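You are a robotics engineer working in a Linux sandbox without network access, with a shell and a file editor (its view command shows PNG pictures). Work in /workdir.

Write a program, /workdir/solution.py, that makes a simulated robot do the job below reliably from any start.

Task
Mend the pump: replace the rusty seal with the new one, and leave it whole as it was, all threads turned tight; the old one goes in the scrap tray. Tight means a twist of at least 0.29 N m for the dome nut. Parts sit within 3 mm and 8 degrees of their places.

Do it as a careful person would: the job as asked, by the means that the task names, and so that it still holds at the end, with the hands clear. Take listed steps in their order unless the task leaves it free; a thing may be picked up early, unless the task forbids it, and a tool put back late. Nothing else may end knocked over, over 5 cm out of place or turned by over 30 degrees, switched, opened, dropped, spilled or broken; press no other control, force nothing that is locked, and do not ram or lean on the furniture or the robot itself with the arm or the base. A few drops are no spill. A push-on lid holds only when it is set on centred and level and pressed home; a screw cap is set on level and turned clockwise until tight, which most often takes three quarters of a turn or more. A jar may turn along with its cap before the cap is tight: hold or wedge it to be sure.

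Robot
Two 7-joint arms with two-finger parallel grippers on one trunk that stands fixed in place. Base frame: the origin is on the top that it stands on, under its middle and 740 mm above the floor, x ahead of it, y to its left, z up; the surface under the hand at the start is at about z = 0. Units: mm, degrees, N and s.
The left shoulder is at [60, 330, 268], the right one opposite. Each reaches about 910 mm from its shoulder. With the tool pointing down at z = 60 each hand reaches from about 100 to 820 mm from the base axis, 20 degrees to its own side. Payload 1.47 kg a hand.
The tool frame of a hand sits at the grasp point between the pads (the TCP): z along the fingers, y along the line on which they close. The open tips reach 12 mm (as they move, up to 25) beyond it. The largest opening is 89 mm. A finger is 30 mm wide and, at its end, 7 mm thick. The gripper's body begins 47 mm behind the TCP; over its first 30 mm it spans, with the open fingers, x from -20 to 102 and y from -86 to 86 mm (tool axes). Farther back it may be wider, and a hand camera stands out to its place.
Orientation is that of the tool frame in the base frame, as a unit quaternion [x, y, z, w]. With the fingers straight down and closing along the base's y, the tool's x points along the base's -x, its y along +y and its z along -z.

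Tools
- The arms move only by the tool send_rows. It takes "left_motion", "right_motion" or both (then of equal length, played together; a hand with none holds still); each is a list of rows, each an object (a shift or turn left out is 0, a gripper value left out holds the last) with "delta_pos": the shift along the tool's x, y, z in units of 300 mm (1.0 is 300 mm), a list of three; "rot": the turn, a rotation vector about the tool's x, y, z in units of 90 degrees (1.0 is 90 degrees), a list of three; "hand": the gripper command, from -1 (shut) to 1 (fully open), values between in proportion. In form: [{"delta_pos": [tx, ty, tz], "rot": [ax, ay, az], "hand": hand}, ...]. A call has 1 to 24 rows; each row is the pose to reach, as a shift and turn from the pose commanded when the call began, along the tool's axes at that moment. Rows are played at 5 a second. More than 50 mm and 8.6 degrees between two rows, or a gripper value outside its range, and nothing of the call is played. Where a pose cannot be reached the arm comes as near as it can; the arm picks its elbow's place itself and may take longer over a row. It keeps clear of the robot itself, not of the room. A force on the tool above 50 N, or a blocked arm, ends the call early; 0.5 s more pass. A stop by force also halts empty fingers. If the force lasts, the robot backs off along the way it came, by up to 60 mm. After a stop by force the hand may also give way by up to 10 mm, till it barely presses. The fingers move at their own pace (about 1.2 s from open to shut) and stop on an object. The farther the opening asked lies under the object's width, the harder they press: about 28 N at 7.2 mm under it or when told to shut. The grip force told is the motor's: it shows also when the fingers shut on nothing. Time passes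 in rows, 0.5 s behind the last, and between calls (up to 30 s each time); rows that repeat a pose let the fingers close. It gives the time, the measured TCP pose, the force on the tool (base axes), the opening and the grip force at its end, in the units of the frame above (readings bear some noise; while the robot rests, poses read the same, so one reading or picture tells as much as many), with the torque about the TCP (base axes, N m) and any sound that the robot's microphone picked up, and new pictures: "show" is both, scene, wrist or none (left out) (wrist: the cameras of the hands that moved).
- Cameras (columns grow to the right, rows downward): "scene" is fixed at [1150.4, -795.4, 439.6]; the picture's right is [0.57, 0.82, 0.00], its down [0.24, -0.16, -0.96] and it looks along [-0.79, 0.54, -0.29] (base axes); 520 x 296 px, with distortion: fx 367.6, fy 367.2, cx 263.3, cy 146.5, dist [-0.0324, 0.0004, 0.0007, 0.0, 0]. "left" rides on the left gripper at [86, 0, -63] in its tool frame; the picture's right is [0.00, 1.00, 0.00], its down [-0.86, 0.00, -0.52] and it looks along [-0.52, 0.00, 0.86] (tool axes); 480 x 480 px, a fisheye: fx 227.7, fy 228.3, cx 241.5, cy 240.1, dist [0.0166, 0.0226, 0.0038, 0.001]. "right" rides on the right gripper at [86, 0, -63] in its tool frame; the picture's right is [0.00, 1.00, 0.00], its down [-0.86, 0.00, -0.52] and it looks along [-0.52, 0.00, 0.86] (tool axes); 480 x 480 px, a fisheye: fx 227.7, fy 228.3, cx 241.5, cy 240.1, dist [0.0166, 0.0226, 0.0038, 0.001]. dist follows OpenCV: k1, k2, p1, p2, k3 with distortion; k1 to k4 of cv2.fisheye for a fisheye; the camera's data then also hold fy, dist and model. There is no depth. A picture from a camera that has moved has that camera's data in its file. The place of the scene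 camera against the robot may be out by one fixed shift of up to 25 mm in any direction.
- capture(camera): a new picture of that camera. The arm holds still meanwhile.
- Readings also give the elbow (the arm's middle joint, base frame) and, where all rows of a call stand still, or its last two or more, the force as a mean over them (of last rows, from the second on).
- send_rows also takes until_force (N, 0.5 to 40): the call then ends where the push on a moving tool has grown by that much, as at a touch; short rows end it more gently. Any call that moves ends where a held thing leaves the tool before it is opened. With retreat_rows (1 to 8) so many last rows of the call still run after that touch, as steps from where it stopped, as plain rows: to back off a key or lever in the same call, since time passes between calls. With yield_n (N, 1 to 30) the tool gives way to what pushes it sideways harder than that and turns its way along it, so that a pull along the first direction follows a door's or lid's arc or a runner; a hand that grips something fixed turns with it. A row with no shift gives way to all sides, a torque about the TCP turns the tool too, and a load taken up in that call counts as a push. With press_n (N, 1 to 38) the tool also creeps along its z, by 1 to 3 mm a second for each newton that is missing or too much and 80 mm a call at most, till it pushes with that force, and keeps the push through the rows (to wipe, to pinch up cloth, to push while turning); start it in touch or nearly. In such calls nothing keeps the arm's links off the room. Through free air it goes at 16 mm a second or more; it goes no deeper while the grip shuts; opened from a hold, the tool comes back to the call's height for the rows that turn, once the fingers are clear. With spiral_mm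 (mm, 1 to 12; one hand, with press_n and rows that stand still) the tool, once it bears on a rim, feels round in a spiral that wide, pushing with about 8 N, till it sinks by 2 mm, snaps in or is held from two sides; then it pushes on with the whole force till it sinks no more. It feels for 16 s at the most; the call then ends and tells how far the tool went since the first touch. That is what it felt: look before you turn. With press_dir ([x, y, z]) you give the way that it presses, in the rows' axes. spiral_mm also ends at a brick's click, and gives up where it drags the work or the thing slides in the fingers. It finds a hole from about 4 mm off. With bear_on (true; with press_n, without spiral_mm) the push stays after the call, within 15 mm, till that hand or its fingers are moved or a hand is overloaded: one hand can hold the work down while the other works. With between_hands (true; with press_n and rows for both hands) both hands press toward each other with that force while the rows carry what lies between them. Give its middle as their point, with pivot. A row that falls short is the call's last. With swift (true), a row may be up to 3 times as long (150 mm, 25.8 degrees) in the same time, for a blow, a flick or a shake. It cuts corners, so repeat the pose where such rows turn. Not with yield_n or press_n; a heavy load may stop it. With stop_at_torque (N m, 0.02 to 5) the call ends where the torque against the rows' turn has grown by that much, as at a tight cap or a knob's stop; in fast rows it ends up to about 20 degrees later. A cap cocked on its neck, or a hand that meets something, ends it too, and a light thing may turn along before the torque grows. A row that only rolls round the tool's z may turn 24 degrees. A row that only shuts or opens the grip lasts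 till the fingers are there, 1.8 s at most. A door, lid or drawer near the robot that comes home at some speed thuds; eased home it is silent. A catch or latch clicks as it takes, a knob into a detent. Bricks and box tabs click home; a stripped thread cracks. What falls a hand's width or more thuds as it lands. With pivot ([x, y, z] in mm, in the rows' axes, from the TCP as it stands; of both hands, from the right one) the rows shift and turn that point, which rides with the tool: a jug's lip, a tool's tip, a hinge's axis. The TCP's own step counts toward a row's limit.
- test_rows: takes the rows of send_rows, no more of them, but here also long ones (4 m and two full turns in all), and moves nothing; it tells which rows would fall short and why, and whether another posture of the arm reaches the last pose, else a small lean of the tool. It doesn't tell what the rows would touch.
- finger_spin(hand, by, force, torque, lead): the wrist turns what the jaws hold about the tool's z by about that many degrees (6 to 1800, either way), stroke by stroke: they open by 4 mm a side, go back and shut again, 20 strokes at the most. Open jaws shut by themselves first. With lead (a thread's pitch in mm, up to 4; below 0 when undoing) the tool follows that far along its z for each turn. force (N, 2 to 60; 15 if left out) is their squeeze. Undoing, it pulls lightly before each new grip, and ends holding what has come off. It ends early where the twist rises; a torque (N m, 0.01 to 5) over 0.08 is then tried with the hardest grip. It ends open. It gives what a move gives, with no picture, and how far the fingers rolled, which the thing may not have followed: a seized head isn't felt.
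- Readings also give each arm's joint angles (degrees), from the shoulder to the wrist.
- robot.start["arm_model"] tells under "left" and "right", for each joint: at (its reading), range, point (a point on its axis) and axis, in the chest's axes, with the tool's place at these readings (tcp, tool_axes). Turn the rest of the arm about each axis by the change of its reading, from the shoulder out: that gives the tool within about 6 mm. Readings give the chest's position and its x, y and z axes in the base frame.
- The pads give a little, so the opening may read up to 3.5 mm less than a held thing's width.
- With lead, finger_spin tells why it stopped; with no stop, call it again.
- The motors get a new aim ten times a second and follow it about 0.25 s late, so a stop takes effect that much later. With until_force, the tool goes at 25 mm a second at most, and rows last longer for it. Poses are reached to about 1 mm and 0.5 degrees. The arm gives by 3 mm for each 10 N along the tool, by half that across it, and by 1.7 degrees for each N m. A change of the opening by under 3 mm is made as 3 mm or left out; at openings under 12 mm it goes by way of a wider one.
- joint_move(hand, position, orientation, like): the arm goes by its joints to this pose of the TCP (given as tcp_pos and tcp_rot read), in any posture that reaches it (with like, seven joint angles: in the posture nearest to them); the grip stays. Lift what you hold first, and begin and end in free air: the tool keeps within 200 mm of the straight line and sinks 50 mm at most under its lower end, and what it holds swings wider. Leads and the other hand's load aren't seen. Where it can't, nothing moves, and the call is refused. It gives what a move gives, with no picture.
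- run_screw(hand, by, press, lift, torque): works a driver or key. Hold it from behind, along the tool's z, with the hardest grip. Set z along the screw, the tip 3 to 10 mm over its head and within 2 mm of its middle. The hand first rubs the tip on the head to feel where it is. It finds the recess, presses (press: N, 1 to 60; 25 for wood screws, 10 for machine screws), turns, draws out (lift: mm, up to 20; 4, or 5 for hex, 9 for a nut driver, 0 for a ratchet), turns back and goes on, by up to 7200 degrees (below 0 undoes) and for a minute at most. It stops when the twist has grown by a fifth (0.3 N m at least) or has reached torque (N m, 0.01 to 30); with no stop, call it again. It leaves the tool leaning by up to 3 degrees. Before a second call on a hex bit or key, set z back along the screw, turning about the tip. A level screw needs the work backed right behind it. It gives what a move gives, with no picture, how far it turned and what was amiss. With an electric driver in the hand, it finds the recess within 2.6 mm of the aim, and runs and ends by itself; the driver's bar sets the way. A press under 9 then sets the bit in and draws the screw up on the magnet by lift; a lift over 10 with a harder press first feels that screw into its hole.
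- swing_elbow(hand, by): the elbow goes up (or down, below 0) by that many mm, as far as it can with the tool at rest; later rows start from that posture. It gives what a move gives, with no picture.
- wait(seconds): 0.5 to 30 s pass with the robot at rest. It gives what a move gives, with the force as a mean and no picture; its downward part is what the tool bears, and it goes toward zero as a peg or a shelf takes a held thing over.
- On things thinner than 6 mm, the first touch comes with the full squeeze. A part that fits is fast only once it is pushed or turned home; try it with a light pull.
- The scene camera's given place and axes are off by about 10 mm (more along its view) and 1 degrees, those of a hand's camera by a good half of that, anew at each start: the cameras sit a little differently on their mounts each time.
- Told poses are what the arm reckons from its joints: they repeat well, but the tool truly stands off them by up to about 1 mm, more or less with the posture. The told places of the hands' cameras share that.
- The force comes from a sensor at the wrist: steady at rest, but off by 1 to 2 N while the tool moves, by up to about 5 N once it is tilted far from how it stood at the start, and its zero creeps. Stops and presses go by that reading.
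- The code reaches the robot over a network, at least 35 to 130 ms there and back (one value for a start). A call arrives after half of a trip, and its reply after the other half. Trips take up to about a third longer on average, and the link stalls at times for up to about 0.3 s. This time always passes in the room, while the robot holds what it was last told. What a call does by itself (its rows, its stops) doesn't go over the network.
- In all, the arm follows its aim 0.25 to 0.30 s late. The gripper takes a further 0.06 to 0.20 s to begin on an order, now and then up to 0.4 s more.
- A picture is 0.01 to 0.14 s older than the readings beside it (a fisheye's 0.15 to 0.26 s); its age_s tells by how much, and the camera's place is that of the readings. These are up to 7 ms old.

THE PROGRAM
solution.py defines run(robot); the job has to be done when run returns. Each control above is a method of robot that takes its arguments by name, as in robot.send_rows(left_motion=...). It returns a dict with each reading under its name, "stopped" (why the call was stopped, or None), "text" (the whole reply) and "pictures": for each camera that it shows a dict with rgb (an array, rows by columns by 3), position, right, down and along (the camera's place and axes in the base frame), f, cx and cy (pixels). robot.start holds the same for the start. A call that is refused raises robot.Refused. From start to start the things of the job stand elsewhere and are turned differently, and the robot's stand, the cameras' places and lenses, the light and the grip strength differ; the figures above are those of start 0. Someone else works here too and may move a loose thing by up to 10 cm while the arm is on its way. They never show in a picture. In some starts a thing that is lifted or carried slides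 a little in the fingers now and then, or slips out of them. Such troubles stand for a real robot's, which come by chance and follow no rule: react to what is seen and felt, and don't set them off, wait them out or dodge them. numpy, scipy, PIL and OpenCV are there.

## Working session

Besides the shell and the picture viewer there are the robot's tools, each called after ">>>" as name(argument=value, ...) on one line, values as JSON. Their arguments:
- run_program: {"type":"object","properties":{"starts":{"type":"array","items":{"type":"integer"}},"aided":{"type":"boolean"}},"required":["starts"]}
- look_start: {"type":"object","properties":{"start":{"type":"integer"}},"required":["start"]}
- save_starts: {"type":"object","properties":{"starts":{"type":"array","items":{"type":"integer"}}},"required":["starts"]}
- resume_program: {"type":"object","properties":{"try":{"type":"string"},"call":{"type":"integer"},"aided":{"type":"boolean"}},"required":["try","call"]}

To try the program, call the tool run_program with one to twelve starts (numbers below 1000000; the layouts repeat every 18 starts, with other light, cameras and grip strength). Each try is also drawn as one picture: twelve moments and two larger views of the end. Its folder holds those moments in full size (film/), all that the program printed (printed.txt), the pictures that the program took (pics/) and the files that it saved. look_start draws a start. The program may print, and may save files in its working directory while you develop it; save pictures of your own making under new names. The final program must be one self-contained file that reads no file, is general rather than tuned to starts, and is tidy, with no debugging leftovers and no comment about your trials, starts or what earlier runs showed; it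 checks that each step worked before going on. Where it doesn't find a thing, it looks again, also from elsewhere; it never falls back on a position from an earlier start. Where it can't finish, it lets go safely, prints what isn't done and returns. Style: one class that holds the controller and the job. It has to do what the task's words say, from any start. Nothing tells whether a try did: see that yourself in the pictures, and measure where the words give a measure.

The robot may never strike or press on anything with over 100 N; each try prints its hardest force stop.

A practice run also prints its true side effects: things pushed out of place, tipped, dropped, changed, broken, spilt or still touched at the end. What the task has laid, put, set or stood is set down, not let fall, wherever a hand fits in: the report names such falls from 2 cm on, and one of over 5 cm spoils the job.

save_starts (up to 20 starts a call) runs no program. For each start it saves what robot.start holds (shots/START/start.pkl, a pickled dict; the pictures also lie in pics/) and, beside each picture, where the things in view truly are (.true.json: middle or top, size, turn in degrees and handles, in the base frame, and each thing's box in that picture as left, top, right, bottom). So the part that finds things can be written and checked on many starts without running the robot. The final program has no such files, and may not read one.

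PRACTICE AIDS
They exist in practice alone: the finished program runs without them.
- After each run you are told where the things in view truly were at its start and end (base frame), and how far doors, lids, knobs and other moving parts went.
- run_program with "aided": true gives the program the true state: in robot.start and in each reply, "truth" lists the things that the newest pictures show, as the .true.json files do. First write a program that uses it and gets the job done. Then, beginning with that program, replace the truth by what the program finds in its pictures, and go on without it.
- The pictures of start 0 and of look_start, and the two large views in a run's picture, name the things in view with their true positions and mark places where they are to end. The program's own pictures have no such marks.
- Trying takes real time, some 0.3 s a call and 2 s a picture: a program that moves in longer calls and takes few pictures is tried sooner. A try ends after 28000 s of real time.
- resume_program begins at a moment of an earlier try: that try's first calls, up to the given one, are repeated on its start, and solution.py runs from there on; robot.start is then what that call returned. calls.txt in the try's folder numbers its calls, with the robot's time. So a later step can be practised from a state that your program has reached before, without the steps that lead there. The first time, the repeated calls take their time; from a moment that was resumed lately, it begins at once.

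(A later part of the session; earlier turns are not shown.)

```bash
cd /workdir; cat runs/012_start1/printed.txt | cut -c1-150
```

```text
grip [388.8, -247.3, 142.5] c [ 389. -247.  143.] F [0.4, 0.1, 0.5] T [-0.03, 0.13, 0.04] w 56.0 
pull [388.8, -247.3, 142.5] c [ 389. -247.  145.] F [3.3, 0.6, -6.0] T [0.07, -0.07, 0.01] w 56.0 
pull [388.8, -247.3, 142.5] c [ 389.4 -246.9  147. ] F [4.0, 0.6, -9.6] T [-0.04, -0.03, 0.0] w 56.0 
pull [388.8, -247.3, 142.5] c [ 389.9 -246.8  149. ] F [4.5, 1.6, -13.7] T [0.03, -0.01, 0.04] w 56.0 
pull [388.8, -247.3, 142.5] c [ 390.5 -246.7  151. ] F [7.5, 2.3, -18.8] T [0.01, -0.15, -0.02] w 56.0 
pull [388.8, -247.3, 142.7] c [ 391.4 -246.4  153. ] F [7.0, 0.7, -21.6] T [-0.02, -0.03, 0.04] w 56.0 
pull [388.8, -247.3, 142.7] c [ 392.2 -246.3  155. ] F [6.6, 1.7, -25.6] T [0.05, -0.19, -0.06] w 56.0 
pull [388.5, -247.1, 143.7] c [ 393.  -246.1  157. ] F [3.7, 0.1, -26.4] T [0.05, -0.07, -0.1] w 56.0 
pull [388.5, -247.1, 143.7] c [ 393.4 -246.1  159. ] F [6.5, 0.4, -31.7] T [0.03, -0.19, -0.11] w 56.0 
pull [388.5, -247.1, 143.8] c [ 394.2 -246.   161. ] F [6.4, 1.1, -35.1] T [0.11, -0.2, -0.07] w 56.0 
pull [388.4, -247.3, 146.3] c [ 395.  -245.9  163. ] F [-1.4, 1.9, -35.8] T [0.19, -0.13, -0.08] w 56.0 
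pull [388.4, -247.3, 146.3] c [ 394.8 -245.7  165. ] F [1.0, 2.6, -39.6] T [0.18, -0.15, -0.07] w 56.0 
pull [388.4, -247.2, 146.6] c [ 394.9 -245.4  167. ] F [3.8, 1.3, -44.1] T [-0.02, -0.02, -0.06] w 56.0 
   ! ['stops so far: 1, the hardest at 50 N', 'stopped in row 3 (right hand): the force on the tool passed its limit at 50 N (the reading']
pull [389.1, -248.3, 155.3] c [ 389.1 -248.3  155.3] F [-9.5, -0.2, 4.5] T [-0.09, 0.27, 0.02] w 56.0 ght hand): the force on the tool passed its limi
   ! ['stops so far: 1, the hardest at 50 N']
   ! ['stops so far: 1, the hardest at 50 N']
   ! ['stops so far: 1, the hardest at 50 N']
   ! ['stops so far: 1, the hardest at 50 N']
   ! ['stops so far: 1, the hardest at 50 N']
   ! ['stops so far: 1, the hardest at 50 N']
   ! ['stops so far: 1, the hardest at 50 N']
   ! ['stops so far: 1, the hardest at 50 N']
grip nut [388.7, -248.4, 168.8] c [ 389.  -247.   168.5] F [-1.0, -1.8, -0.1] T [0.05, 0.17, -0.02] w 16.8 
   ! ['stops so far: 1, the hardest at 50 N']
tighten 1 [388.7, -248.3, 168.9] c [ 389.  -247.   168.5] F [-1.2, -3.5, 0.5] T [-0.02, 0.05, 0.25] w 17.2 
   ! ['stops so far: 1, the hardest at 50 N']
tighten 2 [388.6, -248.1, 168.9] c [ 389.  -247.   168.5] F [-0.8, -3.6, 0.2] T [-0.02, 0.03, 0.33] w 17.2 
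   ! ['stops so far: 1, the hardest at 50 N']
tighten 3 [388.6, -248.2, 168.9] c [ 389.  -247.   168.5] F [-1.2, -2.8, 0.4] T [-0.08, -0.03, 0.34] w 17.6 
   ! ['stops so far: 1, the hardest at 50 N']
tighten 4 [388.6, -248.2, 168.9] c [ 389.  -247.   168.5] F [-0.7, -0.6, 0.5] T [-0.01, -0.03, 0.29] w 17.6 
   ! ['stops so far: 1, the hardest at 50 N']
tighten 5 [388.6, -248.2, 168.9] c [ 389.  -247.   168.5] F [0.3, -0.2, 0.5] T [0.04, -0.07, 0.29] w 18.0 
   ! ['stops so far: 1, the hardest at 50 N']
tighten 6 [388.5, -247.9, 168.6] c [ 389.  -247.   168.5] F [0.3, -0.4, 0.2] T [0.01, 0.01, 0.35] w 18.0 
   ! ['stops so far: 1, the hardest at 50 N']
tighten 7 [388.5, -247.9, 168.6] c [ 389.  -247.   168.5] F [-0.8, -0.5, 1.1] T [0.02, 0.13, 0.29] w 18.4 
   ! ['stops so far: 1, the hardest at 50 N']
tighten 8 [388.6, -248.0, 168.6] c [ 389.  -247.   168.5] F [-2.7, -0.3, 0.4] T [0.1, -0.12, 0.24] w 18.4 
   ! ['stops so far: 1, the hardest at 50 N']
tighten 9 [388.7, -248.1, 168.6] c [ 389.  -247.   168.5] F [-1.1, -2.6, -0.1] T [0.0, -0.06, 0.23] w 18.8 
   ! ['stops so far: 1, the hardest at 50 N']
tighten 10 [388.6, -247.9, 168.6] c [ 389.  -247.   168.5] F [-0.6, -2.0, 0.4] T [-0.02, 0.03, 0.26] w 18.8 
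   ! ['stops so far: 1, the hardest at 50 N']
tighten 11 [388.6, -248.0, 168.6] c [ 389.  -247.   168.5] F [-0.1, -0.5, 0.2] T [0.04, -0.12, 0.2] w 18.8 
      T dome nut [389.0, -248.0, 152.0] 134.0 0
```

```bash
cd /workdir && ls -la . dev runs && cat dev/base.py && cat geo.py && cat mont.py
```

```text
.:
total 18468
drwxr-xr-x  7 agent agent    4096 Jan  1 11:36 .
drwxr-xr-x 22 root  root     4096 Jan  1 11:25 ..
drwxr-xr-x  2 agent agent    4096 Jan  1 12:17 dev
-rw-r--r--  1 agent agent    1447 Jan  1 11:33 geo.py
-rw-r--r--  1 agent agent     697 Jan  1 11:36 mont.py
-rw-r--r--  1 agent agent 2877488 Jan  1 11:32 ov0a.png
-rw-r--r--  1 agent agent 2816644 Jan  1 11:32 ov0b.png
-rw-r--r--  1 agent agent 2823319 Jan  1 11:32 ov1a.png
-rw-r--r--  1 agent agent 2807647 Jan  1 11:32 ov1b.png
-rw-r--r--  1 agent agent 2644760 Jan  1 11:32 ov2a.png
-rw-r--r--  1 agent agent 2799926 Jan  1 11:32 ov2b.png
drwxr-xr-x  2 agent agent    4096 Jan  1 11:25 pics
drwxr-xr-x 13 agent agent    4096 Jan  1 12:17 runs
drwxr-xr-x 20 agent agent    4096 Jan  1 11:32 shots
-rw-r--r--  1 agent agent    4169 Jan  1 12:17 solution.py
drwxr-xr-x  3 agent agent    4096 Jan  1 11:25 start0
-rw-r--r--  1 agent agent 2081456 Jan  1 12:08 tmp.png

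dev:
total 56
drwxr-xr-x 2 agent agent 4096 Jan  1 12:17 .
drwxr-xr-x 7 agent agent 4096 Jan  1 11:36 ..
-rw-r--r-- 1 agent agent 3328 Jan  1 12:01 base.py
-rw-r--r-- 1 agent agent  749 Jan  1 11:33 e1.py
-rw-r--r-- 1 agent agent  229 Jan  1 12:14 e10.py
-rw-r--r-- 1 agent agent  841 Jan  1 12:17 e11.py
-rw-r--r-- 1 agent agent  638 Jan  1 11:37 e2.py
-rw-r--r-- 1 agent agent 1850 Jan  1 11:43 e3.py
-rw-r--r-- 1 agent agent  484 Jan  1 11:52 e4.py
-rw-r--r-- 1 agent agent  444 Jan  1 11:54 e5.py
-rw-r--r-- 1 agent agent 1250 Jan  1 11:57 e6.py
-rw-r--r-- 1 agent agent 1206 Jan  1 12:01 e7.py
-rw-r--r-- 1 agent agent 1877 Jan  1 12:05 e8.py
-rw-r--r-- 1 agent agent 2060 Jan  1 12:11 e9.py

runs:
total 52
drwxr-xr-x 13 agent agent 4096 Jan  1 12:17 .
drwxr-xr-x  7 agent agent 4096 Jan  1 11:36 ..
drwxr-xr-x  4 agent agent 4096 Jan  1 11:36 002_start0
drwxr-xr-x  4 agent agent 4096 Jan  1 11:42 003_start0
drwxr-xr-x  4 agent agent 4096 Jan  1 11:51 004_start0
drwxr-xr-x  4 agent agent 4096 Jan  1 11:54 005_start0
drwxr-xr-x  4 agent agent 4096 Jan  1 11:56 006_start0
drwxr-xr-x  4 agent agent 4096 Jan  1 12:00 007_start0
drwxr-xr-x  4 agent agent 4096 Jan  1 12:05 008_start0
drwxr-xr-x  4 agent agent 4096 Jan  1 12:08 009_start0
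drwxr-xr-x  4 agent agent 4096 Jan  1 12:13 010_start0
drwxr-xr-x  4 agent agent 4096 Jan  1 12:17 011_start0
drwxr-xr-x  4 agent agent 4096 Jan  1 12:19 012_start1
import numpy as np, pickle, time
from scipy.spatial.transform import Rotation as Rot
np.set_printoptions(precision=2,suppress=True,linewidth=200)
DOWN=np.diag([-1.,1,-1])
def down(yaw): return Rot.from_euler('z',yaw,degrees=True).as_matrix()@DOWN
class Dev:
    def __init__(s,robot):
        s.r=robot; s.last=robot.start; s.cmd={}; s.log=[]; s.truth={}
        s.take(robot.start,'start')
        for h in('left','right'): s.cmd[h]=s.pose(h)
    def pose(s,h): return np.array(s.last[h+'_tcp_pos'],float),Rot.from_quat(s.last[h+'_tcp_rot']).as_matrix()
    def take(s,o,tag,full=False):
        if 'left_tcp_pos' in o: s.last=o
        s.log.append((tag,o))
        tr=o.get('truth')
        if tr:
            for t in (tr['things'] if isinstance(tr,dict) and 'things' in tr else tr): s.truth[t['name']]=t
        if full: print('##',tag,' | '.join(l for l in o.get('text').split('\n') if not l.startswith(('left','chest','right_elbow'))))
        elif 'left_tcp_pos' in o:
            x=[l for l in o.get('text').split('\n') if not l.startswith(('left','chest','right','t:'))]
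            x=[l[:90] for l in x if 'changed by as much' not in l]
            if x: print('   !',x)
        return o
    def brief(s,h,tag):
        o=s.last
        if tag: print(tag,o[h+'_tcp_pos'],'c',s.cmd[h][0].round(1),'F',o[h+'_force'],'T',o[h+'_ft_torque'],'w',o[h+'_gripper_width'],(o['stopped'] or '')[20:70])
    def move(s,h,p=None,R=None,grip=None,step=45,turn=8,tag='',hold=0,full=False,**kw):
        p0,R0=s.cmd[h]
        p=p0 if p is None else np.array(p,float); R=R0 if R is None else R
        rv=Rot.from_matrix(R0.T@R).as_rotvec(degrees=True)
        n=max(1,int(np.ceil(max(np.linalg.norm(p-p0)/step,np.linalg.norm(rv)/turn))))
        path=[(p0+(p-p0)*k/n,R0@Rot.from_rotvec(rv*k/n,degrees=True).as_matrix()) for k in range(1,n+1)]
        path+=[path[-1]]*hold
        return s.play(h,path,grip,tag,full,**kw)
    def play(s,h,path,grip=None,tag='',full=False,**kw):
        for i in range(0,len(path),20):
            p0,R0=s.cmd[h]; rows=[]
            for q,Q in path[i:i+20]:
                row={'delta_pos':(R0.T@(q-p0)/300).tolist(),'rot':(Rot.from_matrix(R0.T@Q).as_rotvec(degrees=True)/90).tolist()}
                if grip is not None: row['hand']=float(np.clip(grip/44.5-1,-1,1))
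                rows.append(row)
            o=s.take(s.r.send_rows(**{h+'_motion':rows},**kw),tag,full)
            s.cmd[h]=(q,Q)
            if o['stopped'] or 'press_n' in kw or 'yield_n' in kw: s.cmd[h]=s.pose(h)
            if o['stopped']: break
        s.brief(h,tag)
        return o
    def goto(s,h,p,R=None,tag='',**kw):
        s.move(h,p,R,hold=1,**kw)
        for k in range(3):
            q,Q=s.pose(h)
            if np.linalg.norm(q-p)<.4 : break
            s.cmd[h]=(q,Q); s.move(h,p,R,hold=1)
        s.brief(h,tag)
    def shot(s,c,tag=''):
        return s.take(s.r.capture(camera=c),'shot '+tag)
    def spin(s,h,**kw):
        o=s.take(s.r.finger_spin(hand=h,**kw),'spin %s'%kw,True); s.cmd[h]=s.pose(h); return o
    def where(s,*names):
        for n,t in s.truth.items():
            if any(k in n for k in names): print('      T',n,t.get('centre'),t['yaw'],t.get('tilt'))
    def dump(s): pickle.dump(s.log,open('log.pkl','wb'))
def run(robot):
    d=Dev(robot)
    try: exp(d)
    finally: d.dump()
import numpy as np, cv2, pickle, json
from scipy.spatial.transform import Rotation as R
def project(p,P):
    P=np.atleast_2d(P).astype(float)-p['position']
    c=np.stack([P@p['right'],P@p['down'],P@p['along']],-1)
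    if p['model']=='fisheye':
        r=np.hypot(c[...,0],c[...,1]); th=np.arctan2(r,c[...,2]); k=p['dist']
        d=th*(1+k[0]*th**2+k[1]*th**4+k[2]*th**6+k[3]*th**8)
        s=d/np.maximum(r,1e-9)
        return np.stack([p['f']*c[...,0]*s+p['cx'],p['fy']*c[...,1]*s+p['cy']],-1)
    x=c[...,0]/c[...,2];y=c[...,1]/c[...,2];r2=x*x+y*y;k=p['dist']
    g=1+k[0]*r2+k[1]*r2**2+k[4]*r2**3
    return np.stack([p['f']*(x*g+2*k[2]*x*y+k[3]*(r2+2*x*x))+p['cx'],p['fy']*(y*g+k[2]*(r2+2*y*y)+2*k[3]*x*y)+p['cy']],-1)
def plane_view(p,o,u,v,w,h,res,interp=cv2.INTER_CUBIC):
    a=(np.arange(int(w*res))+.5)/res-w/2; b=(np.arange(int(h*res))+.5)/res-h/2
    A,B=np.meshgrid(a,b)
    P=np.array(o,float)+A[...,None]*np.array(u,float)+B[...,None]*np.array(v,float)
    uv=project(p,P.reshape(-1,3)).reshape(*A.shape,2).astype(np.float32)
    return cv2.remap(p['rgb'],uv[...,0],uv[...,1],interp)
def start(s): return pickle.load(open(f'/workdir/shots/{s}/start.pkl','rb'))
def truth(s):
    T={}
    for c in ['scene','left','right']:
        for t in json.load(open(f'/workdir/shots/{s}/pics/000_{c}.true.json'))['things']: T[t['name']]=t
    return T
def save(n,im): cv2.imwrite(n,np.ascontiguousarray(im[...,::-1]) if im.ndim==3 else im)
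import sys,glob,cv2,numpy as np
# mont.py out cols scale [x0,y0,x1,y1] files...
out,cols,sc=sys.argv[1],int(sys.argv[2]),float(sys.argv[3]); a=sys.argv[4:]; box=None
if ',' in a[0]: box=list(map(int,a[0].split(','))); a=a[1:]
ims=[]
for f in a:
    im=cv2.imread(f)
    if box: im=im[box[1]:box[3],box[0]:box[2]]
    im=cv2.resize(im,None,fx=sc,fy=sc,interpolation=cv2.INTER_CUBIC)
    cv2.putText(im,f.split('/')[-1][:-4],(3,14),0,.5,(0,255,255),1); ims.append(im)
H=max(i.shape[0] for i in ims);W=max(i.shape[1] for i in ims)
n=-(-len(ims)//cols); M=np.zeros((n*H,cols*W,3),np.uint8)
for k,i in enumerate(ims): M[k//cols*H:k//cols*H+i.shape[0],k%cols*W:k%cols*W+i.shape[1]]=i
cv2.imwrite(out,M)
```

```bash
cd /workdir && for f in dev/e1.py dev/e2.py dev/e3.py dev/e10.py dev/e11.py; do echo "=== $f"; cat $f; done; cat shots/0/*scene*.true.json 2>/dev/null | head -120; ls shots/0 shots/0/*
```

```text
=== dev/e1.py
def exp(d):
    print(d.r.start.get('truth'))
    print([a for a in dir(d.r) if not a.startswith('_')])
    c=np.array(d.truth['dome nut']['centre'],float)
    d.move('left',[250,200,390],tag='left away')
    h='right'
    d.move(h,[c[0],c[1],400],down(0),tag='above')
    d.move(h,[c[0],c[1],200],down(0),tag='above')
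    o=d.shot(h); print(o.keys(), o['text'])
    d.move(h,[c[0],c[1],200],down(90),tag='yaw90'); d.shot(h)
    d.move(h,[c[0],c[1],200],down(135),tag='yaw135'); d.shot(h)
    d.move(h,[c[0],c[1],160],down(135),tag='low'); d.shot(h)
    d.move(h,[c[0],c[1],156],down(135),tag='low',grip=30,hold=5); d.shot(h)
    d.move(h,grip=0,hold=5,tag='shut',full=True); d.shot(h)
    d.spin(h,by=-360,force=30,torque=1.0,lead=-1.5); d.shot(h)
=== dev/e2.py
def exp(d):
    c=np.array(d.truth['dome nut']['centre'],float)
    d.move('left',[250,200,390],tag='left away')
    h='right'
    d.move(h,[c[0],c[1],400],down(135),tag='above')
    d.move(h,[c[0],c[1],200],down(135),tag='above',grip=30)
    d.move(h,[c[0],c[1],169],down(135),tag='low',hold=2); d.shot(h)
    d.move(h,grip=0,hold=5,tag='shut',full=True); d.shot(h)
    for k in range(6):
        d.move(h,R=down(135+3*(k+1)),tag='turn',hold=2)
    d.shot(h); d.where('nut','imp')
    for k in range(8):
        o=d.spin(h,by=-360,force=30,torque=1.0,lead=-1.5); d.shot(h); d.where('nut','imp')
        if 'stopped:' in o['text']: break
=== dev/e3.py
def exp(d):
    h='right'; c=np.array([389.,-247]); Y=down(135)
    def at(xy,z): return [xy[0],xy[1],z]
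    d.move(h,at(c,215),down(200),tag='lift nut'); d.shot(h); d.where('nut')
    d.move(h,at(c,215),Y,tag='turn')
    A=np.array([240.,-60]);B=np.array([170.,-110]); 
    d.move(h,at(A,215),Y,tag='carry'); d.shot(h); d.where('nut')
    d.move(h,at(A,50),Y,tag='down')
    d.move(h,at(A,30),Y,tag='touch',until_force=3,step=2,full=True); d.shot(h); d.where('nut')
    d.move(h,grip=40,hold=3,tag='open'); d.move(h,at(A,90),tag='up'); d.shot(h); d.where('nut')
    d.move(h,at(A,215),grip=75); d.move(h,at(c,215)); d.move(h,at(c,180)); d.shot(h)
    d.move(h,at(c,147.5),hold=2); d.move(h,grip=0,hold=3,tag='grip imp',full=True); d.shot(h)
    for z in(149,151,154,158,165,172,180,200): d.move(h,at(c,z),tag='lift imp',hold=2,step=3)
    d.shot(h); d.where('imp','rusty')
    d.move(h,at(B,200),Y,tag='carry'); d.move(h,at(B,48),Y,tag='down')
    d.move(h,at(B,28),Y,tag='touch',until_force=3,step=2,full=True); d.shot(h); d.where('imp')
    d.move(h,grip=80,hold=3,tag='open'); d.move(h,at(B,90),tag='up'); d.shot(h); d.where('imp')
    d.move(h,at(B,215),grip=55); d.move(h,at(c,215)); d.move(h,at(c,180)); d.shot(h)
    d.move(h,at(c,133),hold=2); d.shot(h); d.move(h,grip=0,hold=3,tag='grip seal',full=True); d.shot(h)
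    for z in(134,135,137,139,141,144,148,154,162,172,185,200): d.move(h,at(c,z),tag='lift seal',hold=2,step=3)
    d.shot(h); d.where('rusty')
    T=np.array([537.,-481])
    d.move(h,at(T,200),Y,tag='carry'); d.shot(h); d.move(h,at(T,42),Y,tag='down')
    d.move(h,at(T,22),Y,tag='touch',until_force=3,step=2,full=True); d.shot(h); d.where('rusty')
    d.move(h,grip=50,hold=3,tag='open'); d.move(h,at(T,90),tag='up'); d.shot(h); d.where('rusty')
    d.move(h,at(T,215)); d.move(h,at(c,215)); d.move(h,at(c,185)); d.shot(h)
=== dev/e10.py
def exp(d):
    h='right'
    p=d.pose(h)[0]
    for k in range(16):
        o=d.move(h,p+[0,0,10*(k+1)],step=5,tag='lift'); 
        if k%3==0: d.shot(h); d.where('nut')
        if o['stopped']: d.shot(h); d.where('nut'); break
=== dev/e11.py
def exp(d):
    c=np.array(d.truth['dome nut']['centre'],float)
    def at(z): return np.array([c[0],c[1],z])
    def creep(n,dz,tag):
        for k in range(n):
            F=np.array(d.last[h+'_force'])
            o=d.move(h,d.cmd[h][0]+[F[0]*.12,F[1]*.12,dz],tag=tag,hold=2)
            if o['stopped']: break
    d.move('left',[250,200,390])
    h='right'
    d.move(h,at(400),down(135)); d.move(h,at(190),grip=75); d.goto(h,at(143),down(135))
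    d.move(h,grip=0,hold=3,tag='grip'); creep(16,2,'pull')
    d.move(h,grip=75,hold=3); d.cmd[h]=d.pose(h); d.goto(h,at(200),down(135))
    d.goto(h,at(168.5),down(135),grip=35); d.move(h,grip=0,hold=3,tag='grip nut')
    for a in range(1,12):
        d.move(h,R=down(135-1.5*a),hold=2,tag='tighten %d'%a)
        if abs(d.last['right_ft_torque'][2])>.9: break
    d.shot(h); d.where('nut')
shots/0/start.pkl

shots/0:
pics
start.pkl

shots/0/pics:
000_left.json
000_left.png
000_left.true.json
000_right.json
000_right.png
000_right.true.json
000_scene.json
000_scene.png
000_scene.true.json
```

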